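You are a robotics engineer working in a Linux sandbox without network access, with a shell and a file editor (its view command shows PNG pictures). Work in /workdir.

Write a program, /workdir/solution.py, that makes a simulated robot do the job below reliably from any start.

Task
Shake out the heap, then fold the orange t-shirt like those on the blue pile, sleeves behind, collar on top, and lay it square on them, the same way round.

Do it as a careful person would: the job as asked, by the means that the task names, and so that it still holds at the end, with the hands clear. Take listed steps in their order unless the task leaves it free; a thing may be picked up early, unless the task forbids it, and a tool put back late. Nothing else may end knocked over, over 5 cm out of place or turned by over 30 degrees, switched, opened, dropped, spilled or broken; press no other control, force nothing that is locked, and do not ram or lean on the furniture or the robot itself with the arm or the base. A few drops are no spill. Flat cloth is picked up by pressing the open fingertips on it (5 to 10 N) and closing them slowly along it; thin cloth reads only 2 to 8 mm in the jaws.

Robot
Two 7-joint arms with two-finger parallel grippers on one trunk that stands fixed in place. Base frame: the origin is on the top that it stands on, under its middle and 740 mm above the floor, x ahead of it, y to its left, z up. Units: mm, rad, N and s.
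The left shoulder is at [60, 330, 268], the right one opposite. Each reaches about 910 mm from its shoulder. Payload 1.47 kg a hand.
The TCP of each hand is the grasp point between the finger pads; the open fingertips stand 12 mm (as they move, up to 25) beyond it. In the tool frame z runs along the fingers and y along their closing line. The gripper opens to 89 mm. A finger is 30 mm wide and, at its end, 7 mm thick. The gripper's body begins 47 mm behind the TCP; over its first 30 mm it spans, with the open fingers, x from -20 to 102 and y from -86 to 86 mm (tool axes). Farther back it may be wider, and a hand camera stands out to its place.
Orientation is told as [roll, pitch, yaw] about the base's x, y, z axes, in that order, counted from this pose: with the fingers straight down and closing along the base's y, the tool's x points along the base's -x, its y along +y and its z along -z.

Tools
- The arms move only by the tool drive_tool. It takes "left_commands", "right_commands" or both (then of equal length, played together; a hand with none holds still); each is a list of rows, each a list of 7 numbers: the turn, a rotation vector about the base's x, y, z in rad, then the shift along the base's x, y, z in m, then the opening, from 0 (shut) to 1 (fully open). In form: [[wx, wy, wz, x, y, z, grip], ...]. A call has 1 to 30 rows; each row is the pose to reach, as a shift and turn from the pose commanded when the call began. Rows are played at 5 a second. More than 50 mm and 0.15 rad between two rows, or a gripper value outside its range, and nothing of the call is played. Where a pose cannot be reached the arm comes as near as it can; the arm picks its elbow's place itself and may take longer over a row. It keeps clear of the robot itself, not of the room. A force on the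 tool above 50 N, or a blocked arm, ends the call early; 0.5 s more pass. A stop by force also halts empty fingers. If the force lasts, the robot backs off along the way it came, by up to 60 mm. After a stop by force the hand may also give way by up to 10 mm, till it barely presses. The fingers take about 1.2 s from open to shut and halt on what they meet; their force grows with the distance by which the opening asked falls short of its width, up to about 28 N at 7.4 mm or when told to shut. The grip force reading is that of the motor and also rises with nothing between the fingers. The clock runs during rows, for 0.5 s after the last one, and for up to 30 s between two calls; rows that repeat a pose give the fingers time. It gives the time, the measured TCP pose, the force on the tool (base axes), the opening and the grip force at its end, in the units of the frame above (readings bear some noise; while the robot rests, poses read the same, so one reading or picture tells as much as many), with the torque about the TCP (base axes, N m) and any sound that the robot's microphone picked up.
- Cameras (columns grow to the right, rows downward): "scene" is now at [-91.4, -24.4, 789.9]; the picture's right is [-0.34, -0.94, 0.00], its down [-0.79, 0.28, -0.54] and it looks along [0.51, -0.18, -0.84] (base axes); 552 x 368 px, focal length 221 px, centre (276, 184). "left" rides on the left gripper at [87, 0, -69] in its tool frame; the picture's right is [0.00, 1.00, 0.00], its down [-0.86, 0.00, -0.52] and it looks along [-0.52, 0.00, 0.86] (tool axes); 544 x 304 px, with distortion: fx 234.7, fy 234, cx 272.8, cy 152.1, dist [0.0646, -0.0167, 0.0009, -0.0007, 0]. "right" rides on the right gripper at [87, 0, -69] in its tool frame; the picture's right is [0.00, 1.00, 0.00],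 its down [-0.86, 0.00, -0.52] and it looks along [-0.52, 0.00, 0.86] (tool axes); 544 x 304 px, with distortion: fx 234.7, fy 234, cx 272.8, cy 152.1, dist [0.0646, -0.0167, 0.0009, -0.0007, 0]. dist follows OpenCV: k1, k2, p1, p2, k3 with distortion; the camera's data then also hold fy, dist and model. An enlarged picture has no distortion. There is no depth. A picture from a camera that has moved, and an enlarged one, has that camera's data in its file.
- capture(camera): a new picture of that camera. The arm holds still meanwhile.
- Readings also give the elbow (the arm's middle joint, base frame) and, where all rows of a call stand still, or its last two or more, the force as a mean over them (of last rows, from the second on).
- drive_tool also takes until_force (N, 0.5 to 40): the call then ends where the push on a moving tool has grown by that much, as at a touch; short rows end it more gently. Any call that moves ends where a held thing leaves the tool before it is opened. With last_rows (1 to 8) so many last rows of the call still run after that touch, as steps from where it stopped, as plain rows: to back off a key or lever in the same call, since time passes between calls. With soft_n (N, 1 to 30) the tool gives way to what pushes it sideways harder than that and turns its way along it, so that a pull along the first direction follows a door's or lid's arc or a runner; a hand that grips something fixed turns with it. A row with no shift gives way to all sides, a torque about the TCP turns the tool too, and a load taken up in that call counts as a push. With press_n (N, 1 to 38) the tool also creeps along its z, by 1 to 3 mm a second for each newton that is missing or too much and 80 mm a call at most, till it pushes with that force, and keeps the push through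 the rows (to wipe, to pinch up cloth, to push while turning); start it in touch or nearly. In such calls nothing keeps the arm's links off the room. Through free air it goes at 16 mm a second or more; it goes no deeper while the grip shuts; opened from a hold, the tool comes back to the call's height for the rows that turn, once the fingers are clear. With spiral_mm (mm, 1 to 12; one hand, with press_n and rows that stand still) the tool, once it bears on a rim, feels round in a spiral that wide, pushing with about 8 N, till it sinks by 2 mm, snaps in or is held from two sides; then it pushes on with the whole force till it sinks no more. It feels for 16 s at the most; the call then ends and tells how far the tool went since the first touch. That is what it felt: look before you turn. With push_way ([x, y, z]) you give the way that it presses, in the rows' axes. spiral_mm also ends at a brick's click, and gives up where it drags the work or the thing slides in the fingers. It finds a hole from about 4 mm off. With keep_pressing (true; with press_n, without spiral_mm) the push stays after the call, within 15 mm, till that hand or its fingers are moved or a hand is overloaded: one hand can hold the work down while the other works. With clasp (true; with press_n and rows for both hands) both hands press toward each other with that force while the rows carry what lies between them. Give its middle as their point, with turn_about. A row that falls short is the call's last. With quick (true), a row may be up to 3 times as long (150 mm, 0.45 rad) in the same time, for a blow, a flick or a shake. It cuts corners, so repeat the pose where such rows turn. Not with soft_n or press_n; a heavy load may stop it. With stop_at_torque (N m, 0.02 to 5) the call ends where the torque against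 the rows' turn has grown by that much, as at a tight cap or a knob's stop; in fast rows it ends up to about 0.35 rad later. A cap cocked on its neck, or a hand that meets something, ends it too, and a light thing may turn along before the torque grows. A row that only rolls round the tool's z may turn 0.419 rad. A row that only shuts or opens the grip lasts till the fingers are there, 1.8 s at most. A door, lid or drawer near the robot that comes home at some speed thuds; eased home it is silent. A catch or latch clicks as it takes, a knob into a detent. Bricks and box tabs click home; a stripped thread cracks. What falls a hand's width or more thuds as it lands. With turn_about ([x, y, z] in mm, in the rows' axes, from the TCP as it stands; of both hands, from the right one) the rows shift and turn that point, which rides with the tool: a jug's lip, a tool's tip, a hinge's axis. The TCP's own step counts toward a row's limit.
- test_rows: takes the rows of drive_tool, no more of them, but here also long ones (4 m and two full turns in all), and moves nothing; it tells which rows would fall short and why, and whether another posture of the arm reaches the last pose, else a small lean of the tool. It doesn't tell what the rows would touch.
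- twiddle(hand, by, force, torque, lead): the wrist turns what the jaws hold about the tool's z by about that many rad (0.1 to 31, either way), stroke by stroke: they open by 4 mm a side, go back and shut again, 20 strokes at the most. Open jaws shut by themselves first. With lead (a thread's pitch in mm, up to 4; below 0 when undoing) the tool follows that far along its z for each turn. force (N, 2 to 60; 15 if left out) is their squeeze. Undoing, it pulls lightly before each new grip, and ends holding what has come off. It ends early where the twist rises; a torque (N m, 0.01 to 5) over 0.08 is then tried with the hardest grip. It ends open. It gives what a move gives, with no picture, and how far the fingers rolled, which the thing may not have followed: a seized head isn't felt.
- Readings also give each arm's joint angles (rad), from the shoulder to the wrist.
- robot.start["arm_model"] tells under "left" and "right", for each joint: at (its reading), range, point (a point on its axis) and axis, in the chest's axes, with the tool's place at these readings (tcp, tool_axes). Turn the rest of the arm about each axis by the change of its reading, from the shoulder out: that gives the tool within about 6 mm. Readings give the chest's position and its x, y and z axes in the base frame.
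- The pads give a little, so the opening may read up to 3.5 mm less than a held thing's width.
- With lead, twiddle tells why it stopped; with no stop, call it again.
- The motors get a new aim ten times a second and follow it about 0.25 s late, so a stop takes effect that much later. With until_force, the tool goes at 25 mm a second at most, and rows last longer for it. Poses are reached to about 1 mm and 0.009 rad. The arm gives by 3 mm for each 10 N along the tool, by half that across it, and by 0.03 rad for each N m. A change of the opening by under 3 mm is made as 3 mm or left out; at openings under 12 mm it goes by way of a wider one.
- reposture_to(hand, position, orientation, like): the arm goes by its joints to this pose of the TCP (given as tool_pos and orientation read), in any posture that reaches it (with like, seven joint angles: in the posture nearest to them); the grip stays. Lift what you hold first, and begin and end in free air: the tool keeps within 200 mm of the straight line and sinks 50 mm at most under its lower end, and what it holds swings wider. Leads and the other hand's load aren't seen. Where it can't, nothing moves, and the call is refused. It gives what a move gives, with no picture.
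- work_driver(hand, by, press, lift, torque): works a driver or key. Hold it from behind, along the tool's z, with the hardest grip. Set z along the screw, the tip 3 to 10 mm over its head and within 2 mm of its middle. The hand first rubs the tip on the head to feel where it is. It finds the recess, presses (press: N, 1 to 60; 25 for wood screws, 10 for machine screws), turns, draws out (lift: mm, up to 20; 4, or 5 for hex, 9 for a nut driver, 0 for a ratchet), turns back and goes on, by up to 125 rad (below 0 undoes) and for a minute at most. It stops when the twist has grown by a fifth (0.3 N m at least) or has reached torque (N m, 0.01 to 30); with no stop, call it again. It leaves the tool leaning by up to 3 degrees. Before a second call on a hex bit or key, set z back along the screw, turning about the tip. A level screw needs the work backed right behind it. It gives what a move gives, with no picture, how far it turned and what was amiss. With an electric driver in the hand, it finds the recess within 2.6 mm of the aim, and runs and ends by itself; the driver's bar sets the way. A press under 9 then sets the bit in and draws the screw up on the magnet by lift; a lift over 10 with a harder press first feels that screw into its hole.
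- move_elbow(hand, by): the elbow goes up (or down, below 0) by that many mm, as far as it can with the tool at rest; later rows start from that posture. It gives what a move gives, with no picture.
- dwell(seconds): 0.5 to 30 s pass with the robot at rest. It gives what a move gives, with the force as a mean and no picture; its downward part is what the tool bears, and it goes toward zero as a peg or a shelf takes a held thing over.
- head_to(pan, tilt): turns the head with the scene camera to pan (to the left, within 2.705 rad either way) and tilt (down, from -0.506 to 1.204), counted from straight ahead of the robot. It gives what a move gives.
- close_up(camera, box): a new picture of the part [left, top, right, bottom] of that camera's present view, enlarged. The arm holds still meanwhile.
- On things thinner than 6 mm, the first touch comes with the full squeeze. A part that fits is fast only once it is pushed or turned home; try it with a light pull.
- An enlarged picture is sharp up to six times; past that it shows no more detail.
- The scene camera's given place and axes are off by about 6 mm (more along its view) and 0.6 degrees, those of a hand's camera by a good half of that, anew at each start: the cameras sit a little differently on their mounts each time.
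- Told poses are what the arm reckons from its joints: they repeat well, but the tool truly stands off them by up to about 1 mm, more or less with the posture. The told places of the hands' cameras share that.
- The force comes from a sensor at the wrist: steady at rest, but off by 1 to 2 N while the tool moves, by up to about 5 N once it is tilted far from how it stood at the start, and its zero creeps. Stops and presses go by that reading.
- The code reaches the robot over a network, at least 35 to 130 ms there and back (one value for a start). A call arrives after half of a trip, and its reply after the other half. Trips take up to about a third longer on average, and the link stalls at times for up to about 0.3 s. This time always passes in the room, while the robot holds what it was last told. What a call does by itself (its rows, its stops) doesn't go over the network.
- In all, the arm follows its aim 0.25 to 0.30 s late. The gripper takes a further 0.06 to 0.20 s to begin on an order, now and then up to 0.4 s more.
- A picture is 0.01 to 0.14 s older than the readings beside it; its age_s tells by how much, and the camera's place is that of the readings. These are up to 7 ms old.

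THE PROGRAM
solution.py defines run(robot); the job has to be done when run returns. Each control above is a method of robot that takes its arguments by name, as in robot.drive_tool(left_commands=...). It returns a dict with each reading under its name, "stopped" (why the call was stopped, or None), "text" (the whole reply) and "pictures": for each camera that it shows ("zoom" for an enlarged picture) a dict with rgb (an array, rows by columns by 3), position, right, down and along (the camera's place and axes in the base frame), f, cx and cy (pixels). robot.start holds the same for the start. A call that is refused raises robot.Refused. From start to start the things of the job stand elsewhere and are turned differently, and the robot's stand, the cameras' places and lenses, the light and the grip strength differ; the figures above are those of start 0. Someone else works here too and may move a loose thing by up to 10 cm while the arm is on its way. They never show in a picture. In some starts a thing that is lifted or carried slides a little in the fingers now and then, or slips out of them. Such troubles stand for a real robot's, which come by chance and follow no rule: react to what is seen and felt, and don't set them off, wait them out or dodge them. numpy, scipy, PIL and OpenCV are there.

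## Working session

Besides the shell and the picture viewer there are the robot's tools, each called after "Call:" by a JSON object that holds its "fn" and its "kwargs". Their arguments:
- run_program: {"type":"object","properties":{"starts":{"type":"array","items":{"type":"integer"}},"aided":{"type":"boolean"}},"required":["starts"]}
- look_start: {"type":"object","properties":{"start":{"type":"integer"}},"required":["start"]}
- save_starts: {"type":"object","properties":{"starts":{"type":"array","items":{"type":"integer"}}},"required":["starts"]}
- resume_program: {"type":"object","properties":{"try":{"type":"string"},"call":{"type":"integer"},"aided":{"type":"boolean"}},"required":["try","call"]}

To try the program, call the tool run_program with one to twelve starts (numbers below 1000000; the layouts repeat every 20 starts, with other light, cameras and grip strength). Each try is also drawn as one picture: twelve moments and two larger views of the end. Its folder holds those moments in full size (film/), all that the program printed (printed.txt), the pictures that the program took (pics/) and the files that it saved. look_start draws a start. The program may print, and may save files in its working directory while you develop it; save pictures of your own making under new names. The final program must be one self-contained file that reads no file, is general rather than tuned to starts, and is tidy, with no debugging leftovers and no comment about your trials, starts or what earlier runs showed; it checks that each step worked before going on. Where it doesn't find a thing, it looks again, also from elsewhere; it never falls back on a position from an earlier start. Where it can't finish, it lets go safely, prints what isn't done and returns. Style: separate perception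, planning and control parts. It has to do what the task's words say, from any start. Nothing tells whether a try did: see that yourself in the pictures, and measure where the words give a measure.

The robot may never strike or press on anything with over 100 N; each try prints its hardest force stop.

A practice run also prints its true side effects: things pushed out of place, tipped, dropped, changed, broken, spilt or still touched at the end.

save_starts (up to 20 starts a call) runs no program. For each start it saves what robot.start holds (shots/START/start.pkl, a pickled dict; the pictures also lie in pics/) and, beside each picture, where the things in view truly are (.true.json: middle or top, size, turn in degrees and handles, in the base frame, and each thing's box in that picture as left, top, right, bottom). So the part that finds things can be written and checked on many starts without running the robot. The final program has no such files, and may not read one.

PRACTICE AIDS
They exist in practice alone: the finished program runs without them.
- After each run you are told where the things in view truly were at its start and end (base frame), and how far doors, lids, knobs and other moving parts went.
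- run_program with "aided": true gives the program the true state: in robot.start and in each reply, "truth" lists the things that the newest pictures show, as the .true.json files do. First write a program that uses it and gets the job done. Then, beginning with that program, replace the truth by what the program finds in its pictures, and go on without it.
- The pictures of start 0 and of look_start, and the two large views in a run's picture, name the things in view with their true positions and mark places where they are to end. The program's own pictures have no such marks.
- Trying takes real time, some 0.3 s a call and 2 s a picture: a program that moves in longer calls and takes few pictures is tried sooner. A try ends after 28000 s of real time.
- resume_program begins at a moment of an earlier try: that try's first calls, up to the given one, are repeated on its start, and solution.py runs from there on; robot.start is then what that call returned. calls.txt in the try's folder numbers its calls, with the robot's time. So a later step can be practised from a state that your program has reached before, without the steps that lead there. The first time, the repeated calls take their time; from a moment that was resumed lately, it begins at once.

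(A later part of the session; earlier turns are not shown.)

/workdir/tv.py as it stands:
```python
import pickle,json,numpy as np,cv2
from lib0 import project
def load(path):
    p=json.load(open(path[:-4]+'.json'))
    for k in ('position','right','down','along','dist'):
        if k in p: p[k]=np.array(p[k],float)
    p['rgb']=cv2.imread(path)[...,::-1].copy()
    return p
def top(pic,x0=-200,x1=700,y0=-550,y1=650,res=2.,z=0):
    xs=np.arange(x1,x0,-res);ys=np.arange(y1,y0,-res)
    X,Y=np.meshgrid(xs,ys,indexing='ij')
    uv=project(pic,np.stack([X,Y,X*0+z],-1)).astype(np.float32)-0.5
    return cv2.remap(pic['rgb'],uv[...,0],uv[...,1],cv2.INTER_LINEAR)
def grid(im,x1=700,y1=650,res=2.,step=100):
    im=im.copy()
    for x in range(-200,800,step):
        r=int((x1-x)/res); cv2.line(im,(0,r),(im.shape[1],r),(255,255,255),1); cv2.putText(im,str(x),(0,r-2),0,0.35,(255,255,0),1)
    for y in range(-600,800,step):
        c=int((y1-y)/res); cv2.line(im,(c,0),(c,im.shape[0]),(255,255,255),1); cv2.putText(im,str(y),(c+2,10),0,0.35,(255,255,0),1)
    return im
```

```bash
cd /workdir; cat src/arms.py
```

```text
# ---------------------------------------------------------------------------------------------
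# Control
# ---------------------------------------------------------------------------------------------

FULL_OPEN = 88.8
TIP = 24.0                       # fingertips beyond the TCP when half shut or shut
UPPER_ARM, FOREARM = 297.7, 351.2
YAW_PLAY = 2.85                  # how far the wrist rolls from its middle
PARK = {"left": (380.0, 480.0, 300.0), "right": (380.0, -480.0, 300.0)}


def middle_yaw(hand, p):
    """The tool's yaw at p with the wrist in the middle of its range."""
    return angle_of(np.asarray(p[:2]) - SHOULDER[hand][:2]) + PI


def rotation_of(yaw, lean):
    """Lean is the way that the fingers swing out from straight down, times the angle."""
    return Rotation.from_rotvec([lean[1], -lean[0], 0.0]) * Rotation.from_euler("z", yaw)


def tip_shift(lean):
    """How far the TCP moves when an upright hand leans about its fingertips."""
    return TIP * (rotation_of(0.0, lean).apply([0.0, 0.0, 1.0]) - (0.0, 0.0, 1.0))


def lean_to_reach(hand, p, lean, way=None):
    """The lean nearest to the wished one that leaves the arm neither stretched nor folded back.

    What has to be added goes along a given way, if that is of any use, else along the arm.
    """
    offset = np.asarray(p, float) - SHOULDER[hand]
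    if way is None or way @ unit(offset[:2]) < 0.5:
        way = unit(offset[:2])
    extra = np.arange(-0.9, 1.2 if np.hypot(*offset[:2]) > 350 else 0.005, 0.01)
    leans = np.asarray(lean, float) + extra[:, None] * way
    tilt = np.linalg.norm(leans, axis=1, keepdims=True) + 1e-9
    fingers = np.hstack([leans / tilt * np.sin(tilt), -np.cos(tilt)])
    flange = offset - 246.0 * fingers
    outward = np.append(unit(offset[:2]), 0.3)
    side = outward - fingers * (fingers @ outward)[:, None]
    wrist = flange - 76.0 * side / np.linalg.norm(side, axis=1, keepdims=True)
    reach = np.linalg.norm(wrist, axis=1)
    bend = np.arccos(np.clip((UPPER_ARM ** 2 + reach ** 2 - FOREARM ** 2) / (2 * UPPER_ARM * reach), -1, 1))
    elbow = UPPER_ARM * np.cos(np.arctan2(wrist[:, 2], wrist[:, :2] @ outward[:2]) + bend)
    strain = np.maximum(0.0, np.maximum(185.0 - reach, reach - 622.0)) + np.maximum(0.0, -105.0 - elbow)
    return leans[np.argmin(strain + np.abs(extra))]


class Arms:
    """Moves both hands along way points and checks that they got there.

    A pose is [x, y, z, yaw, lean x, lean y, opening]. A wish is the same for an upright hand,
    which then leans about its fingertips. A way point is a dict that changes any of the wish's
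    p (position), z, by (a shift), yaw, lean and w (opening), in at least n rows.
    """

    def __init__(self, robot):
        self.robot = robot
        self.reply = robot.start
        self.pose = {hand: np.append(np.zeros(6), self.width(hand)) for hand in HANDS}
        self.wish = {hand: np.zeros(7) for hand in HANDS}
        self.sync()

    def call(self, name, **args):
        t = time.time()  #DBG
        reply = getattr(self.robot, name)(**args)
        log_call(self, name, reply, t)  #DBG
        if "left_tool_pos" in reply:
            self.reply = reply
        return reply

    def sync(self):
        """Takes the measured poses as the commanded ones."""
        for hand in HANDS:
            p = np.array(self.reply[hand + "_tool_pos"], float)
            turn = Rotation.from_euler("xyz", self.reply[hand + "_orientation"])
            fingers = turn.apply([0.0, 0.0, -1.0])
            lean = unit(fingers[:2]) * np.arctan2(np.hypot(*fingers[:2]), -fingers[2])
            yaw = (rotation_of(0.0, lean).inv() * turn).as_rotvec()[2]
            roll = self.reply[hand + "_joint angles"][6] * SIDE[hand]
            near = middle_yaw(hand, p) + roll
            p[2] -= 0.3 * max(0.0, self.force(hand)[2] - 1.0)
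            self.pose[hand] = np.array([*p, near + wrap(yaw - near), *lean, self.pose[hand][6]])
            self.wish[hand] = np.array([*(p - tip_shift(lean)), self.pose[hand][3],
                                        *self.wish[hand][4:6], self.pose[hand][6]])

    def at(self, hand):
        return self.wish[hand][:3].copy()

    def yaw(self, hand):
        return self.wish[hand][3]

    def width(self, hand):
        return self.reply[hand + "_width"]

    def force(self, hand):
        return np.array(self.reply[hand + "_ft_force"], float)

    @staticmethod
    def feasible(hand, wish):
        pose = wish.copy()
        middle = middle_yaw(hand, wish)
        pose[3] = np.clip(wish[3], middle - YAW_PLAY, middle + YAW_PLAY)
        pose[4:6] = lean_to_reach(hand, wish[:3], wish[4:6])
        pose[:3] += tip_shift(pose[4:6])
        return pose

    def move(self, ways, step=48.0, hold=0, **options):
        """Plays the way points of each hand in `ways` together."""
        ways = {h: [w] if isinstance(w, dict) else w for h, w in ways.items()}
        turn = 0.4 if options.get("quick") else 0.14
        poses = {h: [] for h in ways}
        for index in range(max(len(w) for w in ways.values())):
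            goal, rows = {}, 1
            for hand, way in ways.items():
                point = way[index] if index < len(way) else {}
                g = goal[hand] = self.wish[hand].copy()
                g[:len(point.get("p", ()))] = point.get("p", ())
                g[2] = point.get("z", g[2])
                g[:3] += point.get("by", 0.0)
                g[3], g[4:6] = point.get("yaw", g[3]), point.get("lean", g[4:6])
                g[6] = point.get("w", g[6])
                change = g - self.wish[hand]
                rows = max(rows, point.get("n", 1), int(np.ceil(np.linalg.norm(change[:3]) / step)),
                           int(np.ceil(np.linalg.norm(change[3:6]) / turn)))
            for hand in ways:
                for wish in np.linspace(self.wish[hand], goal[hand], rows + 1)[1:]:
                    poses[hand].append(self.feasible(hand, wish))
                self.wish[hand] = goal[hand]
        for hand in ways:
            poses[hand] += [poses[hand][-1]] * hold
        while next(iter(poses.values())):
            if self.play(poses, options):
                break

    def rows_for(self, poses, scale):
        """Up to 30 rows for each hand; puts poses in between where a step is too long."""
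        rows = {h: [] for h in poses}
        last = {h: np.zeros(6) for h in poses}
        back = {h: rotation_of(self.pose[h][3], self.pose[h][4:6]).inv() for h in poses}
        done = 0
        while done < min(30, len(next(iter(poses.values())))):
            new = {}
            for hand in poses:
                pose = poses[hand][done]
                turn = (rotation_of(pose[3], pose[4:6]) * back[hand]).as_rotvec()
                new[hand] = np.append(turn, (pose[:3] - self.pose[hand][:3]) / 1000)
            if done and any(np.linalg.norm(last[h][:3]) > 2.6 for h in poses):
                break
            if any(dist(new[h][:3], last[h][:3]) > 0.149 * scale
                   or dist(new[h][3:], last[h][3:]) > 0.0499 * scale for h in poses):
                for hand in poses:
                    before = poses[hand][done - 1] if done else self.pose[hand]
                    poses[hand].insert(done, (before + poses[hand][done]) / 2)
                continue
            for hand in poses:
                grip = np.clip(poses[hand][done][6] / FULL_OPEN, 0.0, 1.0)
                rows[hand].append([float(v) for v in (*new[hand], grip)])
            last, done = new, done + 1
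        return rows

    def play(self, poses, options):
        """Plays and removes the first poses. True if the call ended at the asked force."""
        rows = self.rows_for(poses, 3 if options.get("quick") else 1)
        reply = self.call("drive_tool", **{h + "_commands": r for h, r in rows.items()}, **options)
        for hand in poses:
            self.pose[hand] = poses[hand][len(rows[hand]) - 1]
            del poses[hand][:len(rows[hand])]
        miss = max(dist(reply[h + "_tool_pos"], self.pose[h][:3]) for h in poses)
        stopped = reply["stopped"]
        off = [round((Rotation.from_euler("xyz", reply[h + "_orientation"]) * rotation_of(self.pose[h][3], self.pose[h][4:6]).inv()).magnitude(), 2) for h in poses]  #DBG
        if max(off) > 0.06 and not stopped: log("  TWISTED", off)  #DBG
        if stopped or miss > 10 or "press_n" in options:
            self.sync()
        if stopped and "until_force" in options and "as was asked" in stopped:
            return True
        if stopped:
            raise Trouble(stopped)
        if miss > 25 and "press_n" not in options:
            raise Trouble("a hand fell short by %.0f mm" % miss)
        return False

    def travel(self, goals, then=(), hold=1):
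        """Swings empty hands round their shoulders to their goals, and on through further way points."""
        def inward(hand):
            ends = [angle_of(p[:2] - SHOULDER[hand][:2]) for p in (self.wish[hand], goals[hand]["p"])]
            return (ends[0] - ends[1]) * SIDE[hand]

        ways = {}
        for hand in sorted(goals, key=inward, reverse=True):
            goal = goals[hand]
            wish = np.array([*goal["p"], goal["yaw"], *goal["lean"], self.wish[hand][6]])
            ways[hand] = [goal if self.reposture(hand, wish) else self.halfway(hand, wish), goal, *then]
        self.move(ways, step=110, hold=hold, quick=True)

    def halfway(self, hand, wish):
        """A way point toward a wish that keeps the hand away from its own shoulder."""
        middle = (self.wish[hand] + wish) / 2
        ends = [p[:2] - SHOULDER[hand][:2] for p in (self.wish[hand], wish)]
        if dist(middle[:2], SHOULDER[hand][:2]) < 380:
            middle[:2] = SHOULDER[hand][:2] + 380 * unit(unit(ends[0]) + unit(ends[1]))
        return dict(p=middle[:3], yaw=middle[3], lean=middle[4:6])

    def reposture(self, hand, wish):
        """Takes a hand to a wish by its joints, with the elbow straight up. False if it can't go so."""
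        pose = self.feasible(hand, wish)
        middle = middle_yaw(hand, pose)
        like = [SIDE[hand] * (PI - middle), 0.0, 0.0, 1.9, 0.0, 1.2, SIDE[hand] * (pose[3] - middle)]
        try:
            reply = self.call("reposture_to", hand=hand, position=pose[:3].tolist(), like=like,
                              orientation=rotation_of(pose[3], pose[4:6]).as_euler("xyz").tolist())
        except self.robot.Refused as refusal:
            log("  REFUSED", hand, pose.round(1), str(refusal)[:200])  #DBG
            return False
        self.wish[hand] = wish.copy()
        self.sync()
        if reply["stopped"]:
            raise Trouble(reply["stopped"])
        return True

    def parked(self, hand):
        middle = middle_yaw(hand, PARK[hand])
        return dict(p=PARK[hand], yaw=np.clip(self.yaw(hand), middle - 1.6, middle + 1.6), lean=(0, 0))

    def park(self, hands=HANDS):
        """Takes the empty hands out of the head camera's view."""
        goals = {hand: self.parked(hand) for hand in hands if dist(self.at(hand), PARK[hand]) > 10}
        if goals:
            self.travel(goals, hold=0)
```

```bash
cd /workdir; cat src/skills.py
```

```text
class Eyes:
    """Takes the pictures, and learns the head camera's error from what the hands' cameras see."""

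    AREA = [(x, y, 0) for x in (120, 625) for y in (-440, 250)]
    WIDE = [(x, y, 0) for x in (80, 625) for y in (-440, 560)]

    def __init__(self, arms):
        self.arms = arms
        self.error, self.pixels, self.places = np.zeros(6), [], []
        self.scene = self.bare = self.edges = self.pile_patch = self.seen_by_head = None

    def survey(self, pan, tilt):
        """Aims the head, and finds the table's edges."""
        self.arms.park()
        self.arms.call("head_to", pan=pan, tilt=tilt)
        self.error, self.pixels, self.places = np.zeros(6), [], []
        self.scene = self.picture("scene")
        self.bare = self.enlarged(self.AREA)
        self.edges = table_edges(Map(self.bare, 0))

    def picture(self, camera):
        return self.arms.call("capture", camera=camera)["pictures"][camera]

    def enlarged(self, places):
        pixels = np.clip(project(self.scene, places), 0, self.scene["rgb"].shape[1::-1])
        box = [int(v) for v in (*pixels.min(0), *pixels.max(0))]
        return corrected(self.arms.call("close_up", camera="scene", box=box)["pictures"]["zoom"], self.error)

    def from_above(self, hand, place, height, aside=0.0, turned=False):
        """A picture from a hand's camera that looks down on a place, from over it or from aside."""
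        middle = middle_yaw(hand, place)
        yaw = middle + PI / 2 * (1 if (self.arms.yaw(hand) > middle) != turned else -1)
        side, tilt = -heading(yaw), 0.37 - np.arctan2(aside, height)
        tcp = place + side * (aside - 87 * np.cos(tilt) + 69 * np.sin(tilt))
        z = height - 87 * np.sin(tilt) - 69 * np.cos(tilt)
        p = np.append(tcp, z) - tip_shift(side * tilt)
        self.arms.travel({hand: dict(p=p, yaw=yaw, lean=side * tilt, w=FULL_OPEN)}, hold=2)
        return self.picture(hand)

    def cloth(self):
        """The shirt as the head sees it, with the arms out of the way; failing that, as a hand sees it."""
        self.arms.park()
        for area in (self.AREA, self.WIDE):
            with suppress(Trouble):
                self.seen_by_head = Cloth(Map(self.enlarged(area), 5), self.edges)
                if self.seen_by_head.whole or area is self.WIDE:
                    return self.seen_by_head
        for y in (-300, -50, 200):
            with suppress(Trouble):
                return self.heap(np.array([330.0, y]), 8)
        raise Trouble("the orange shirt is nowhere in view")

    def heap(self, place, z):
        """The shirt from straight above, where its height hides nothing."""
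        hand = "left" if place[1] > 50 else "right"
        return Cloth(Map(self.from_above(hand, place, 430), z, 190), self.edges)

    def blue_by_head(self):
        return Map(corrected(self.picture("scene"), self.error), 30)

    def pile(self):
        self.arms.park()
        outline = blue_outline(self.blue_by_head(), (400, 0))
        place = middle_of(outline)
        views = ((110.0, False), (0.0, False), (0.0, True))
        pile = measure_pile(*[self.from_above("left", place, 400, *view) for view in views], place)
        self.pile_patch = painted(outline)
        log("  pile", pile.frame.origin.round(), round(np.degrees(pile.frame.angle) + 90), round(pile.width), round(pile.length), round(pile.top))  #DBG
        return pile

    def pile_moved(self):
        """Whether the head sees blue cloth beside the place where the pile was."""
        beside = grown(self.pile_patch, 60) & ~grown(self.pile_patch, 12)
        log("  beside", area_of(self.blue_by_head().blue & beside))  #DBG
        return area_of(self.blue_by_head().blue & beside) > 1200

    def faults(self, pile):
        """What is wrong with the shirt on the pile, seen from above with the hand turned both ways."""
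        views = [Map(self.from_above("left", pile.frame.origin, 420, turned=turned), pile.top + 25, 190)
                 for turned in (False, True)]
        first, second = (Cloth(view, self.edges) for view in views)
        show_pile(self, views[0], pile, "result", 0)  #DBG
        return faults_of(first.outline + (second.middle - first.middle) / 2, first.shows_print(), pile)

    def check(self, cloth, grips, most_wrong):
        """Where the grips truly lie, as seen by the hands that hover over them."""
        places = []
        for hand, grip in zip(HANDS, grips):
            shift, wrong = shift_between(cloth, Map(self.picture(hand), cloth.z, 165), grip.place)
            log("  shift", hand, shift, round(wrong, 3))  #DBG
            if wrong > most_wrong or np.abs(shift).max() > 32:
                raise Trouble("the shirt no longer lies where it was seen")
            places.append(grip.place + shift)
        if cloth is self.seen_by_head:
            self.pixels += [project(corrected(self.scene, self.error), (*g.place, 5)) for g in grips]
            self.places += [(*place, 5) for place in places]
        return places

    def learn(self):
        if self.places:
            before = corrected(self.bare, -self.error)
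            self.error = camera_error(self.scene, np.array(self.pixels), np.array(self.places))
            self.bare = corrected(before, self.error)
            self.edges = table_edges(Map(self.bare, 0))
            log("  edges", self.edges, self.error.round(3))  #DBG


class Hands:
    """What the two hands do with cloth."""

    HOVER = 122.0

    def __init__(self, arms, eyes):
        self.arms, self.eyes = arms, eyes

    def both(self, way, **options):
        self.arms.move({hand: way for hand in HANDS}, **options)

    def holds(self, hand):
        return self.arms.pose[hand][6] < 1 and self.arms.width(hand) > 0.8

    def line(self):
        """The middle between the hands, the angle from the right one to the left one, and their distance."""
        left, right = (self.arms.at(hand) for hand in HANDS)
        return (left + right) / 2, angle_of(left - right), dist(left[:2], right[:2])

    def hover(self, grips, goal=None, level=0.0, detour=0.0, nearer=0.0):
        """Brings the open hands over their grips; where these are close, the hands keep and lean apart."""
        span = grips[0].place - grips[1].place
        apart = unit(span) * np.clip((220 - np.linalg.norm(span)) / 50, 0, 1.3)
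        goals = {hand: dict(p=(*(grip.place + 15 * sign * apart), level + self.HOVER + detour), yaw=yaw,
                            lean=-0.1 * sign * apart, w=grip.opening)
                 for hand, grip, yaw, sign in zip(HANDS, grips, yaws_for(grips, goal, nearer), (1, -1))}
        self.arms.travel(goals, [dict(z=level + self.HOVER)], hold=2)

    def pinch(self, cloth, grips, goal=None, heap=False, abreast=False, level=0.0, nearer=0.0):
        """Presses both open hands on the cloth, draws it back from the table's edge, and closes them along it."""
        level = max(level, cloth.z - 8)
        self.hover(grips, goal, level, 60 if heap else 0, nearer)
        places = self.eyes.check(cloth, grips, 0.3 if heap else 0.15)
        self.eyes.learn()
        if abreast:
            shift = np.mean([place - grip.place for place, grip in zip(places, grips)], axis=0)
            places = [grip.place + shift for grip in grips]
        self.arms.move({hand: [dict(p=(*place, level + z)) for z in (70, TIP + 16, TIP + 6)]
                        for hand, place in zip(HANDS, places)}, step=60)
        back = np.clip(max(place[0] for place in places) + 26 - self.eyes.edges[0], 0, 45)
        self.both([dict(n=3), dict(by=(-back, 0, 0)), dict(w=0, n=4)], step=12, press_n=7)
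        self.check_hold()

    def check_hold(self):
        if not all(self.holds(hand) for hand in HANDS):
            raise Trouble("a hand holds no cloth")

    def carry(self, middles, angle=None, span=None, inward=None, **options):
        """Takes the middle between the hands along a path; they turn and part on the way to its last point.

        With an inward lean given, the fingers keep it, so that they don't shear the cloth between them.
        """
        start, first_angle, first_span = self.line()
        turn = 0.0 if angle is None else wrap(angle - first_angle)
        span = first_span if span is None else span
        last = middles[-2] if len(middles) > 1 else start
        count = max(1, int(np.ceil(abs(turn) / 0.3)))
        shares = np.append(np.zeros(len(middles) - 1), np.arange(1, count + 1) / count)
        ways = {hand: [] for hand in HANDS}
        for middle, share in zip([*middles[:-1], *np.linspace(last, middles[-1], count + 1)[1:]], shares):
            left = heading(first_angle + share * turn)
            for hand, sign in zip(HANDS, (1, -1)):
                p = middle + np.append(sign * left * (first_span + share * (span - first_span)) / 2, 0.0)
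                ways[hand].append(dict(p=p, yaw=self.arms.yaw(hand) + share * turn))
                if inward is not None:
                    ways[hand][-1]["lean"] = lean_to_reach(hand, p, -sign * inward * left, -perp(left))
        self.arms.move(ways, **options)
        self.check_hold()

    def shake(self, by, times=2):
        by = np.array(by, float)
        self.both([dict(by=-by), dict(by=by)] * times, step=149, quick=True)
        self.check_hold()

    def stretch(self, most):
        """Parts the hands until the cloth between them is taut, and eases it again."""
        middle = self.line()[0]
        self.carry([middle], span=most, until_force=3)
        self.carry([middle], span=self.line()[2] - 7)

    def release(self, onward, opening=36.0, hands=HANDS, sweep=0.0):
        """Opens so that the finger on the cloth's side stays where it is, brushes onward, and rises."""
        onward = np.append(onward, 0.0)
        way = [dict(w=opening, by=onward * opening / 2, n=3), dict(n=1),
               dict(by=sweep * (onward + (0, 0, 0.4)), n=1 + int(sweep / 15)), dict(by=(0, 0, 100))]
        self.arms.move({hand: way for hand in hands})

    def turn_over(self, way, radii, short):
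        self.arms.move({hand: [dict(p=self.arms.at(hand) + (*(onward * way), up)) for onward, up in arc(radius, short)]
                        for hand, radius in zip(HANDS, radii)})
        self.check_hold()
        self.release(way, sweep=P["sweep"])

    def slide(self, frame, goal, places):
        """Presses the cloth at two places of its frame and draws it along the table into another frame."""
        self.hover([Grip(place, frame.along, 30) for place in frame.place(places)])
        self.both([dict(z=70), dict(z=TIP + 16), dict(z=TIP + 6)], step=60)
        turn = wrap(goal.angle - frame.angle)
        self.arms.move({hand: [dict(n=3), dict(p=place, yaw=self.arms.yaw(hand) + turn)]
                        for hand, place in zip(HANDS, goal.place(places))}, step=20, press_n=4)
        self.both([dict(by=(0, 0, 95))])

    def untuck(self, frame):
        """Draws each sleeve inward along the table, so that a cuff rolled under it comes out, and back again."""
        self.hover([Grip(place, frame.along, 30) for place in frame.place([(330, 138), (330, -138)])], nearer=130)
        self.both([dict(z=70), dict(z=TIP + 16), dict(z=TIP + 6)], step=60)
        by, still = np.append(P["tuck"] * frame.left, 0.0), dict(n=1)
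        ways = {"left": [dict(n=3), dict(by=-by), dict(by=by), still, still],
                "right": [dict(n=3), still, still, dict(by=by), dict(by=-by)]}
        if P["together"]: ways = {"left": ways["left"][:3], "right": ways["right"][:1] + ways["right"][3:]}  #DBG
        self.arms.move(ways, step=20, press_n=4)
        self.both([dict(by=(0, 0, 95))])

    def drop(self):
        """Opens the hands where they are, and parks them."""
        self.arms.sync()
        with suppress(Trouble):
            self.both([dict(w=45, n=3)])
        with suppress(Trouble):
            self.arms.park()

    def let_go(self, lane):
        """Lays whatever is still held on the free part of the table, and lifts the hands clear."""
        self.arms.sync()
        holding = [hand for hand in HANDS if self.holds(hand)]
        low = [hand for hand in holding if self.arms.at(hand)[2] < 60]
        free = [hand for hand in HANDS if hand not in holding or len(low) == len(holding)]
        if free:
            self.arms.move({hand: [dict(w=45), dict(z=max(self.arms.at(hand)[2], 170))] for hand in free})
            self.arms.park(free)
        if len(free) == 1:
            self.arms.move({holding[0]: [dict(z=450), dict(p=(270, lane, 450)), dict(p=(490, lane, 70))]})
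        elif not free:
            self.carry([(*self.line()[0][:2], 450), (270, lane, 450)], PI / 2)
            self.carry([(490, lane, 70)])
        if len(free) < 2:
            self.release((1, 0), 45, holding)
```

```bash
cd /workdir; cat src/job.py
```

```text
class Job:
    """The steps of the task. Each begins with a fresh look, and names the step that is to follow it."""

    HEAD_POSES = ((0.0, 0.9), (0.15, 1.0), (-0.15, 0.8))

    def __init__(self, robot):
        self.arms = Arms(robot)
        self.eyes = Eyes(self.arms)
        self.hands = Hands(self.arms, self.eyes)
        self.pile = self.last_hold = None
        self.failures = self.heap_holds = self.new_lays = self.tries = 0
        self.smoothed = False
        self.cycles = 0  #DBG
        self.step = self.survey

    @property
    def far_edge(self):
        return self.eyes.edges[0]

    @property
    def hem_x(self):
        """Where the hem of the flat shirt is to lie."""
        return self.far_edge - 422

    def lane(self):
        """The y at which the flat shirt lies clear of the pile."""
        return min(free_lane(self.pile, SHIRT, self.hem_x, 38).origin[1], -20.0)

    def start_over(self, reason):
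        self.step = self.spread
        self.last_hold, self.new_lays = "fold", 0
        raise Trouble(reason)

    def look(self):
        """The shirt as it lies now. The pile is measured anew if someone has moved it."""
        self.arms.park()
        if self.eyes.pile_moved():
            with suppress(Trouble):
                self.pile = self.eyes.pile()
        return self.eyes.cloth()

    def survey(self):
        self.eyes.survey(*self.HEAD_POSES[self.failures % len(self.HEAD_POSES)])
        self.pile = self.eyes.pile()
        self.step = self.spread
        if self.arms.robot.start['time'] > 5: self.step, self.last_hold = getattr(self, P['resume']), P['last']  #DBG

    def heap_hold(self, cloth):
        """A closer view of a shirt that shows no shape, and two places where it can be pinched."""
        if self.pile.covers(cloth.points, 50).mean() > 0.6:
            cloth = self.eyes.heap(self.pile.frame.origin, self.pile.top + 23)
            return cloth, collar_grips(cloth, self.pile.frame)
        with suppress(Trouble):
            close = self.eyes.heap(cloth.middle - (20, 0), 8)
            cloth = close if close.whole else cloth
        room = ~self.pile.covers(GRID, 42) & (GRID[..., 0] > 150) & (GRID[..., 0] < self.far_edge + 10)
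        return cloth, tip_grips(cloth, room, self.heap_holds + self.failures)

    def spread(self):
        """Lifts the shirt by two places, shakes it and lays it out, until it lies flat and face down."""
        cloth = self.look()
        flat, folded = fit_shirt(cloth, {None: None, "side": -PI / 2}.get(self.last_hold, 0.0))
        show(self, cloth, "spread", [flat, folded])  #DBG
        last = "hem" if self.failures == 2 else self.last_hold
        if last == "shoulders" and self.failures < 2 and lies_flat(cloth, flat, self.lane()):
            beyond = flat.frame.origin[0] - self.hem_x
            if beyond > 20:
                return self.draw_back(flat.frame, beyond)
            sleeves_do = sleeves_are_out(cloth, flat.frame, self.eyes.edges[1]) or self.new_lays > 1
            if self.smoothed and self.cycles < P["cycles"]:  #DBG
                self.cycles += 1; last = "hem"; detail(self, cloth)  #DBG
            elif collar_is_out(cloth, flat.frame, self.far_edge) and (sleeves_do or not self.smoothed):
                if P["redo"] == 2 and self.tries: self.step = None; return  #DBG
                return self.fold_left(cloth, flat.frame)
            self.new_lays += 1
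        hold, grips = next_hold(cloth, folded, last)
        shapeless = folded.score < (0.72 if hem_is_clear(cloth, folded.frame) else 0.84)
        if shapeless or self.failures > 3 or self.pile.covers([g.place for g in grips], 40).any():
            hold, (cloth, grips) = "tips", self.heap_hold(cloth)
        show(self, cloth, hold, [], grips)  #DBG
        self.hands.pinch(cloth, grips, Frame((350, -50), 0), heap=hold == "tips", nearer=P["inlay"] * 1.3 * (hold == "shoulders"))
        self.smoothed = False
        self.last_hold, self.heap_holds = hold, (self.heap_holds + 1) * (hold == "tips")
        self.shake_out(hold)

    def shake_out(self, hold):
        hands, lane = self.hands, self.lane()
        middle, _, span = hands.line()
        hands.carry([middle + (0, 0, 95), (380, max(lane, -100), 480)], PI / 2, span if hold == "tips" else span - 15)
        if hold == "tips":
            hands.shake((0, 0, 120))
        hands.stretch(540 if hold == "tips" else span + 20)
        hands.shake((100, 0, 0) if hold == "hem" else (0, 0, 90))
        path = lay_path(hold, lane, self.far_edge)
        hands.carry(path[:1], hold=3)
        if hold == "shoulders" and P["inlay"]:  #DBG
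            span = hands.line()[2]  #DBG
            hands.carry(path[1:-1]); hands.carry(path[-1:], span=span - P["inlay"], step=25); hands.carry(path[-1:], span=span, step=20)  #DBG
        else:  #DBG
            hands.carry(path[1:])
        hands.release(unit(np.subtract(path[-1], path[-2])[:2]), 44)

    def draw_back(self, frame, by):
        """Draws the shirt by its hem off the table's edge, where its collar hangs."""
        self.hands.slide(frame, Frame(frame.place((-by, 0)), frame.angle), [(45, 120), (45, -120)])

    def fold_side(self, cloth, grips, way, radii):
        show(self, cloth, "side", [], grips, radii)  #DBG
        self.hands.pinch(cloth, grips)
        self.hands.turn_over(way, radii, P["short"])

    def fold_left(self, cloth, frame):
        """Folds the left side in, or first draws the shirt away if its sleeve lies too near the pile."""
        grips, way, radii = side_fold(cloth, frame, 1, self.pile.width / 2)
        by = clearance_slide(self.pile, grips[0])
        if not self.smoothed:
            detail(self, cloth)  #DBG
            self.hands.untuck(frame)
            self.smoothed = True
        elif by:
            detail(self, cloth)  #DBG
            self.hands.slide(frame, Frame(frame.origin - (0, by + 6), frame.angle), [(330, -110), (90, -110)])
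        else:
            detail(self, cloth)  #DBG
            self.fold_side(cloth, grips, way, radii)
            self.step = self.fold_right

    def fold_right(self):
        """Folds the right side in, or first draws the shirt into the room that the left fold has freed."""
        cloth = self.look()
        _, shape = fit_shirt(cloth, 0.0)
        show(self, cloth, "left folded", [shape])  #DBG
        if shape.score < 0.86 or abs(wrap(shape.frame.angle)) > 0.35:
            self.start_over("the left side is not folded straight")
        frame = shape.frame
        outline = clipped(SHIRT, np.array([0.0, 1.0]), self.pile.width / 2)
        goal = free_lane(self.pile, outline, frame.origin[0], 18, (0.0, -0.08, -0.16))
        if frame.origin[1] < goal.origin[1] - 35:
            self.hands.slide(frame, goal, [(330, 68), (60, 68)])
        else:
            self.fold_side(cloth, *side_fold(cloth, frame, -1, self.pile.width / 2))
            self.step = self.fold_half

    def fold_half(self):
        """Folds the hem up to the shoulders."""
        cloth = self.look()
        box = Box(cloth.outline, 0.0)
        show(self, cloth, "strip", [], [], [box.length, box.width, box.fill * 100])  #DBG
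        detail(self, cloth)  #DBG
        if abs(box.width - self.pile.width) > 24 or box.length < 400 or box.fill < 0.86:
            self.start_over("the sides are not folded straight")
        grips, beyond = near_grips(cloth, box, 12, 42, 136)
        radius = beyond - grips[0].drag() - self.pile.length + P["more"]
        show(self, cloth, "half", [], grips, [radius])  #DBG
        self.hands.pinch(cloth, grips, Frame(box.frame.place((150, 0)), box.frame.angle), abreast=True)
        self.hands.turn_over(grips[0].closing, [radius] * 2, 0.1)
        self.step = self.stack

    def stack(self):
        """Lifts the folded shirt by its fold, so that it turns face up, and lays it on the pile, collar first."""
        cloth = self.look()
        box = Box(cloth.outline, 0.0)
        show(self, cloth, "packet", [], [], [box.length, box.width, box.fill * 100])  #DBG
        detail(self, cloth)  #DBG
        if max(abs(box.length - self.pile.length), abs(box.width - self.pile.width)) > 26 or box.fill < 0.82:
            self.start_over("the folded shirt has not the pile's shape")
        self.pile = self.eyes.pile()
        grips, beyond = near_grips(cloth, box, P["inset"], P["open"], 156)
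        show(self, cloth, "stack", [], grips, [beyond])  #DBG
        hands, frame, path = self.hands, self.pile.frame, stack_path(self.pile, box.length)
        hands.pinch(cloth, grips, frame, abreast=True, level=6)
        middle, _, span = hands.line()
        lifted = middle[:2] + grips[0].closing * beyond * 0.5
        hands.carry([(*lifted, TIP + beyond * 0.7), (*lifted, path[0][2])], step=35)
        hang(self, "packet")  #DBG
        if self.eyes.pile_moved():
            self.start_over("the pile was moved")
        hands.carry(path[:1], frame.angle + PI / 2, span + P["taut"], P["inward"], step=30, hold=4)
        hands.carry(path[1:4], inward=P["inward"], step=25)  #DBG
        hang(self, "mid", self.pile); path = path[3:]  #DBG
        hands.carry(path[1:], inward=P["inward"], step=25)
        hang(self, "down", self.pile)  #DBG
        hands.release(frame.along, sweep=P["brush"])
        self.step = self.check

    def check(self):
        self.arms.park()
        hang(self, "end", self.pile, 60)  #DBG
        faults = self.eyes.faults(self.pile)
        profile(self)  #DBG
        self.arms.park()
        self.tries += 1
        if P["redo"] == 2 and self.tries == 1: faults = faults + ["test"]  #DBG
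        if faults and P["redo"] and self.tries < 2:
            self.start_over("the shirt is on the pile, but " + " and ".join(faults))
        print(faults)  #DBG
        self.step = None

    def recover(self):
        """Frees the hands after a step that went wrong; one that keeps going wrong is given up."""
        self.failures += 1
        if self.failures > 2 and self.step not in (self.survey, self.spread):
            self.step, self.last_hold = self.spread, "fold"
        try:
            self.hands.let_go(self.lane() if self.pile else 0.0)
        except Trouble as trouble:
            log("  TROUBLE 2", trouble)  #DBG
            self.hands.drop()


def run(robot):
    job = Job(robot)
    reason = "the shirt would not lie flat"
    for _ in range(P["steps"]):
        try:
            job.step()
            job.failures = 0
        except Trouble as trouble:
            reason = str(trouble)
            log("  TROUBLE", trouble)  #DBG
            print(str(trouble)[:60])  #DBG
            job.recover()
        if job.step is None:
            return
        if job.failures > 7:
            break
    print("Not done: the shirt is not folded on the pile (%s)." % reason)
```

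```bash
cd /workdir; cat lg.sh; ls runs | tail -14; grep -n "REFUSED\|TROUBLE\|SHOW\|SLEEVES\|READY" runs/026_start636/log.txt | cut -c1-260 | head -60
```

```text
grep -v -e capture -e close_up runs/$1/log.txt | sed -E 's/drive_tool //; s/ F [-0-9.]+ [-0-9.]+ / Fz/g' | cut -c1-${2:-200}
024_start8
024_start88
025_start480
025_start503
025_start526
025_start550
025_start574
025_start595
026_start603
026_start636
026_start657
026_start678
026_start699
026_start711
25:  SHOW 1 spread 0.346 0.564 [ 341. -180.   11.    0.  400.] [ 747. -157.  159.  270.    0.] print 0.0
31:  SHOW 2 tips  print 0.0
32:  REFUSED left [339.1 -16.  182.    1.7   0.   -0.   88.8] it found no way there; nothing moved
57:  SHOW 3 spread 0.811 0.843 [ 340. -173.    3.    0.  400.] [ 338. -180.    8.  356.   35.] print 0.0
60:  SHOW 4 hem  print 0.0
85:  SHOW 5 spread 0.921 0.947 [ 146. -169.    0.    0.  400.] [ 134. -165.   -2.  184.  204.] print 0.0
88:  SHOW 6 shoulders  print 0.0
113:  SHOW 7 spread 0.973 0.983 [ 221. -168.    3.    0.  400.] [ 220. -164.    2.  179.  224.] print 0.0
116:  READY 0.973 221 2 0.05
130:  SHOW 8 spread 0.975 0.978 [ 159. -167.    2.    0.  400.] [ 158. -167.    2.   29.  218.] print 0.0
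133:  READY 0.975 159 3 0.03
134:  SLEEVES [[334.0, 249.0], [344.0, -226.0]] -382.0
150:  SHOW 10 spread 0.962 0.968 [ 162. -167.    2.    0.  400.] [ 162. -166.    2.   29.  218.] print 0.0
153:  READY 0.962 162 3 0.03
154:  SLEEVES [[330.0, 249.0], [334.0, -233.0]] -390.0
156:  SHOW 12 shoulders  print 0.0
181:  SHOW 13 spread 0.973 0.980 [ 227. -170.    0.    0.  400.] [ 219. -168.   -1.  180.  220.] print 0.0
184:  READY 0.973 227 0 0.01
198:  SHOW 14 spread 0.973 0.974 [ 162. -171.    1.    0.  400.] [ 161. -170.    1.   94.  219.] print 0.0
201:  READY 0.973 162 -1 0.01
202:  SLEEVES [[332.0, 244.0], [343.0, -236.0]] -402.0
218:  SHOW 16 spread 0.964 0.966 [ 165. -166.    0.    0.  400.] [ 165. -166.    0.   31.  222.] print 0.0
221:  READY 0.964 165 4 0.0
222:  SLEEVES [[323.0, 244.0], [343.0, -236.0]] -402.0
224:  SHOW 18 shoulders  print 0.0
249:  SHOW 19 spread 0.974 0.975 [ 218. -167.    0.    0.  400.] [ 218. -167.    0.  176.  230.] print 0.0
252:  READY 0.974 218 3 0.0
266:  SHOW 20 spread 0.970 0.970 [ 163. -167.    1.    0.  400.] [ 162. -168.    1.  249.  222.] print 0.0
269:  READY 0.97 163 3 0.01
270:  SLEEVES [[327.0, 246.0], [339.0, -242.0]] -404.0
286:  SHOW 22 spread 0.961 0.964 [ 165. -166.    0.    0.  400.] [ 161. -168.    0.  179.  220.] print 0.0
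289:  READY 0.961 165 4 0.0
290:  SLEEVES [[323.0, 248.0], [341.0, -238.0]] -404.0
294:  REFUSED right [ 2.624e+02 -2.744e+02  1.209e+02  4.700e+00 -3.000e-01 -1.000e-01
297:  TROUBLE stopped in row 7 (right hand): the force on the tool passed its limit at 50 N (the readings are from after the stop); the commanded pose is now the measured one
306:  SHOW 24 spread 0.961 0.964 [ 165. -166.    0.    0.  400.] [ 165. -166.    0.  333.  218.] print 0.0
309:  READY 0.961 165 4 0.0
310:  SLEEVES [[323.0, 248.0], [341.0, -238.0]] -404.0
326:  SHOW 26 spread 0.974 0.976 [ 167. -184.    0.    0.  400.] [ 167. -186.    1.  176.  228.] print 0.0
329:  READY 0.974 167 -14 0.0
330:  SLEEVES [[329.0, 248.0], [361.0, -220.0]] -404.0
333:  SHOW 28 side 132 62 print 0.0
355:  SHOW 29 left folded 0.985 [ 166. -166.   -2.   92.   83.] print 0.0
371:  SHOW 30 left folded 0.972 [166. -17.   2.  90.  85.] print 0.0
374:  SHOW 31 side 66 135 print 0.0
396:  SHOW 32 strip 435 169 94 print 0.0
400:  SHOW 34 half 174 print 0.0
422:  SHOW 35 packet 215 170 91 print 0.0
437:  SHOW 37 stack 203 print 0.0
```

```bash
cd /workdir; sed -n 290,326p runs/026_start636/log.txt | cut -c1-330; cat mock.py | head -120
```

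```text
  SLEEVES [[323.0, 248.0], [341.0, -238.0]] -404.0
  COLLAR [421. 419. 423.] [586. 584. 588.] 578.0
[203] close_up t=None real=1 
[204] reposture_to t=382.9 real=4  |l 492 -271 121 F 0.3 -0.6 -0.1 w30.3 q 0.9 0.9 0.0 1.1 -0.0 0.9 -0.6 |r 380 -480 300 F -0.1 -0.3 -0.1 w29.9 q -0.4 -0.4 -0.0 2.2 0.0 1.3 1.1
  REFUSED right [ 2.624e+02 -2.744e+02  1.209e+02  4.700e+00 -3.000e-01 -1.000e-01
  3.000e+01] it found no way there; nothing moved
[205] drive_tool t=385.1 real=2 stopped in row 7 (right hand): the force on the tool passed its limit at 50 N (the readings are from after the |l 499 -265 114 F 0.3 -0.4 -0.3 w30.3 q 0.9 0.9 0.0 1.2 -0.0 0.8 -0.6 |r 352 -323 170 F 0.2 -0.1 0.2 w29.9 q 0.1 -0.5 -0.1 2.7 -0.0 1.0 -0.7
  TROUBLE stopped in row 7 (right hand): the force on the tool passed its limit at 50 N (the readings are from after the stop); the commanded pose is now the measured one
[206] drive_tool t=386.4 real=2  |l 501 -264 168 F 3.8 -0.3 -1.9 w45.6 q 0.9 0.8 0.0 1.0 -0.0 1.0 -0.6 |r 350 -322 170 F -3.5 -0.7 1.7 w45.2 q 0.1 -0.6 -0.1 2.7 -0.0 1.0 -0.7
[207] reposture_to t=387.9 real=2  |l 499 -265 169 F 0.2 -0.7 -0.1 w45.6 q 0.9 0.8 0.0 1.0 -0.0 1.0 -0.6 |r 380 -480 300 F 0.0 -0.2 0.3 w45.2 q -0.4 -0.4 -0.0 2.2 -0.0 1.3 -1.2
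[208] reposture_to t=391.1 real=3  |l 380 480 300 F 0.4 -0.3 0.3 w45.6 q -0.4 -0.4 -0.0 2.2 -0.0 1.3 -1.6 |r 380 -480 300 F 0.3 0.1 0.1 w45.2 q -0.4 -0.4 -0.0 2.2 -0.0 1.3 -1.2
[209] drive_tool t=392.2 real=1  |l 380 480 300 F 0.5 -0.5 0.5 w45.6 q -0.4 -0.4 -0.0 2.2 -0.0 1.3 -1.6 |r 379 -480 300 F 0.2 0.1 0.0 w45.2 q -0.4 -0.4 -0.0 2.2 -0.0 1.3 -1.2
[210] capture t=None real=1 
  beside 480.0
[211] capture t=None real=1 
[212] close_up t=None real=1 
  SHOW 24 spread 0.961 0.964 [ 165. -166.    0.    0.  400.] [ 165. -166.    0.  333.  218.] print 0.0
  TRUTH spread [[181, -332, 2], [174, -7, 2], [485, 73, 11], [499, -392, 12]] neck [596.0, -155.0, -1.0] open 0.98 top 20.0 {}
  PILE [405.0, 191.0, 31.0] 90.0
  READY 0.961 165 4 0.0
  SLEEVES [[323.0, 248.0], [341.0, -238.0]] -404.0
  COLLAR [423. 419. 423.] [588. 584. 588.] 578.0
[213] close_up t=None real=1 
[214] reposture_to t=396.3 real=3  |l 493 -271 122 F 0.1 -0.7 0.1 w45.6 q 0.9 0.9 0.0 1.0 -0.0 0.9 -0.6 |r 380 -480 300 F -0.1 -0.1 0.4 w45.2 q -0.4 -0.4 -0.0 2.2 -0.0 1.3 -1.2
[215] reposture_to t=398.6 real=3  |l 493 -271 122 F 0.3 -0.7 0.0 w45.6 q 0.9 0.9 0.0 1.0 -0.0 0.9 -0.6 |r 262 -274 121 F 0.6 -0.2 -0.2 w45.2 q 0.9 -0.6 -0.6 2.8 -0.3 1.2 -1.0
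[216] drive_tool t=401.1 real=2  |l 492 -273 121 F 0.4 -0.8 -0.1 w30.3 q 0.9 0.9 0.0 1.0 -0.0 0.9 -0.6 |r 263 -274 122 F 0.7 -0.2 -0.4 w29.9 q 0.9 -0.6 -0.6 2.8 -0.3 1.2 -1.0
[217] drive_tool t=402.6 real=3  |l 492 -274 32 F 0.1 -0.6 4.0 w30.3 q 0.9 1.1 0.0 1.0 -0.0 0.8 -0.6 |r 262 -275 31 F 0.6 -0.1 4.1 w29.9 q 0.9 -0.3 -0.8 3.0 -0.4 0.7 -1.0
[218] drive_tool t=404.3 real=9  |l 491 -297 33 F 0.2 0.5 4.0 w30.9 q 0.9 1.1 0.0 1.1 -0.0 0.7 -0.6 |r 262 -302 31 F 1.0 0.9 3.5 w29.9 q 0.8 -0.4 -0.8 2.9 -0.4 0.7 -1.2
[219] drive_tool t=405.5 real=5  |l 489 -296 124 F 0.6 -1.0 -0.4 w30.3 q 0.9 0.9 0.0 1.1 -0.0 0.8 -0.6 |r 264 -301 124 F 0.9 -0.3 -0.2 w29.9 q 0.8 -0.6 -0.7 2.8 -0.3 1.2 -1.1
[220] reposture_to t=407.8 real=3  |l 489 -296 125 F 0.5 -1.1 -0.4 w30.3 q 0.9 0.9 0.0 1.1 -0.0 0.8 -0.6 |r 380 -480 300 F 0.2 -0.1 0.3 w29.9 q -0.4 -0.4 -0.0 2.2 -0.0 1.3 -1.6
[221] reposture_to t=410.4 real=3  |l 380 480 300 F 0.2 -0.7 0.3 w30.3 q -0.4 -0.4 -0.0 2.2 -0.0 1.3 -1.6 |r 380 -480 300 F 0.2 -0.1 0.1 w29.9 q -0.4 -0.4 -0.0 2.2 -0.0 1.3 -1.6
[222] drive_tool t=411.5 real=1  |l 380 480 299 F 0.1 -0.6 0.5 w30.3 q -0.4 -0.4 -0.0 2.3 -0.0 1.3 -1.6 |r 380 -480 300 F 0.0 0.1 0.3 w29.9 q -0.4 -0.4 -0.0 2.2 -0.0 1.3 -1.6
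[223] capture t=None real=1 
  beside 452.0
[224] capture t=None real=1 
[225] close_up t=None real=1 
  SHOW 26 spread 0.974 0.976 [ 167. -184.    0.    0.  400.] [ 167. -186.    1.  176.  228.] print 0.0
"""Dry run with a scripted series of drawn shirts: checks row limits, reach and python errors."""
import sys,os,pickle,numpy as np,importlib.util,shutil,glob
from scipy.spatial.transform import Rotation as Rot
sys.path.insert(0,'/workdir')
import tv
class Refused(Exception): pass
class Mock:
    Refused=Refused
    def __init__(s):
        s.start=pickle.load(open('/workdir/shots/0/start.pkl','rb')); s.t=0
        s.s={k:v for k,v in s.start.items() if k!='pictures'}
    def out(s,**k): s.s['time']=round(s.t,1); return dict(s.s,pictures={},stopped=None,**k)
    def drive_tool(s,quick=False,**k):
        for h in('left','right'):
            rows=k.get(h+'_commands')
            if not rows: continue
            assert 1<=len(rows)<=30
            r=np.array([[0]*7]+rows); mm=3 if quick else 1
            assert np.all(np.linalg.norm(np.diff(r[:,3:6],axis=0),axis=1)<=0.05*mm+1e-9),'shift'
            assert np.all(np.linalg.norm(np.diff(r[:,:3],axis=0),axis=1)<=0.15*mm+1e-9),('turn',np.linalg.norm(np.diff(r[:,:3],axis=0),axis=1))
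            s.s[h+'_tool_pos']=list(np.array(s.s[h+'_tool_pos'])+r[-1,3:6]*1000)
            R=Rot.from_rotvec(r[-1,:3])*Rot.from_euler('xyz',s.s[h+'_orientation'])
            s.s[h+'_orientation']=list(R.as_euler('xyz'))
            s.s[h+'_width']=max(4,round(r[-1,6]*88.8,1)); n=len(rows)
            yaw=s.s[h+'_orientation'][2]; roll=m.wrap(yaw-m.middle_yaw(h,s.s[h+'_tool_pos']))
            f=R.apply([0,0,-1.]); s.s[h+'_joint angles']=[0,0,0,0,0,np.arccos(min(1,-f[2])),roll*(1 if h=='left' else -1)]
        s.t+=0.6+0.2*n; return s.out()
    def reposture_to(s,hand,position,orientation,like):
        s.s[hand+'_tool_pos']=position; s.s[hand+'_orientation']=orientation; s.s[hand+'_joint angles']=like; s.t+=2.3; return s.out()
    def capture(s,camera): return dict(stopped=None,pictures={camera:tv.load(D+'003_scene.png')})
    def close_up(s,camera,box): return dict(stopped=None,pictures={'zoom':tv.load(D+'004_zoom.png')})
    def __getattr__(s,n): return lambda **k:s.out()
D='/workdir/runs/007_start108/pics/'
if __name__=='__main__':
    d='/workdir/tmp/mock_start'+sys.argv[1]; shutil.rmtree(d,ignore_errors=True); os.makedirs(d); os.chdir(d)
    sp=importlib.util.spec_from_file_location('sol','/workdir/solution.py'); m=importlib.util.module_from_spec(sp); sp.loader.exec_module(m)
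    px,py,pa=[float(v) for v in sys.argv[2:5]] if len(sys.argv)>2 else (375,380,124)
    def pile(self):
        o=m.Frame((px,py),np.radians(pa-90)).place([(-110,60),(-95,92),(110,92),(110,-92),(-95,-92),(-110,-60)]); return m.Pile(o,42.)
    m.Eyes.pile=pile
    m.Eyes.check=lambda self,c,g,w:[x.place for x in g]
    m.Eyes.heap=lambda self,p,z:(self.from_above('right',p,430),self.last)[1]
    m.Eyes.pile_moved=lambda self:False
    m.Eyes.faults=lambda self,p:[self.from_above('left',p.frame.origin,420,turned=t) for t in (0,1)] and []
    class V: pass
    def drawn(self,polys,fish=None):
        v=V(); v.z=5; v.seen=np.ones(m.GRID.shape[:2],bool); v.orange=np.any([m.painted(p) for p in polys if len(p)>2],0); v.white=~v.seen
        if fish is not None: v.white=np.linalg.norm(m.GRID-fish,axis=2)<30
        v.rgb=np.dstack([v.orange*200]*3).astype(np.uint8); c=m.Cloth(v,self.edges); c.by_head=True; return c
    faceup=len(sys.argv)>5
    def script(self):
        y=min(-20,m.free_lane(pile(0),m.SHIRT,172,38).origin[1]); g=m.free_lane(pile(0),m.clipped(m.SHIRT,np.array([0,1.]),92),150,18,(0,-0.08,-0.16)); y2=g.origin[1]; print('lanes',y,y2,g.angle)
        yield m.Cloth(m.Map(tv.load(D+'004_zoom.png'),5),self.edges)
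        yield drawn(self,m.Shape(520,y,0,0,50).parts())
        if faceup:
            yield drawn(self,m.Shape(385,y,0).parts(),(440,y))
            yield drawn(self,m.Shape(370,np.clip(y,-190,-120)-25,-np.pi/2).parts(),(370,y))
        yield drawn(self,m.Shape(395,y,0).parts())
        yield drawn(self,m.Shape(440,y,0).parts())
        yield drawn(self,m.Shape(385,y,0).parts())
        yield drawn(self,m.Shape(385,y,0).parts())
        if y<y2-35: yield drawn(self,m.Shape(375,y,0,np.pi/2,92).parts()); y=y2
        yield drawn(self,m.Shape(375,y,0,np.pi/2,92).parts())
        strip=m.clipped(m.clipped(m.SHIRT,np.array([0,1.]),92),np.array([0,-1.]),92)
        yield drawn(self,[strip+(170,y)])
        yield drawn(self,[m.clipped(strip,np.array([-1.,0]),-210)+(130,y)])
    def cloth(self):
        self.arms.park()
        if not hasattr(self,'gen'): self.gen=script(self)
        c=self.last=next(self.gen); return c
    m.Eyes.cloth=cloth
    m.profile=lambda j:0
    R=Mock(); m.run(R); print('mock ok',R.t)
```

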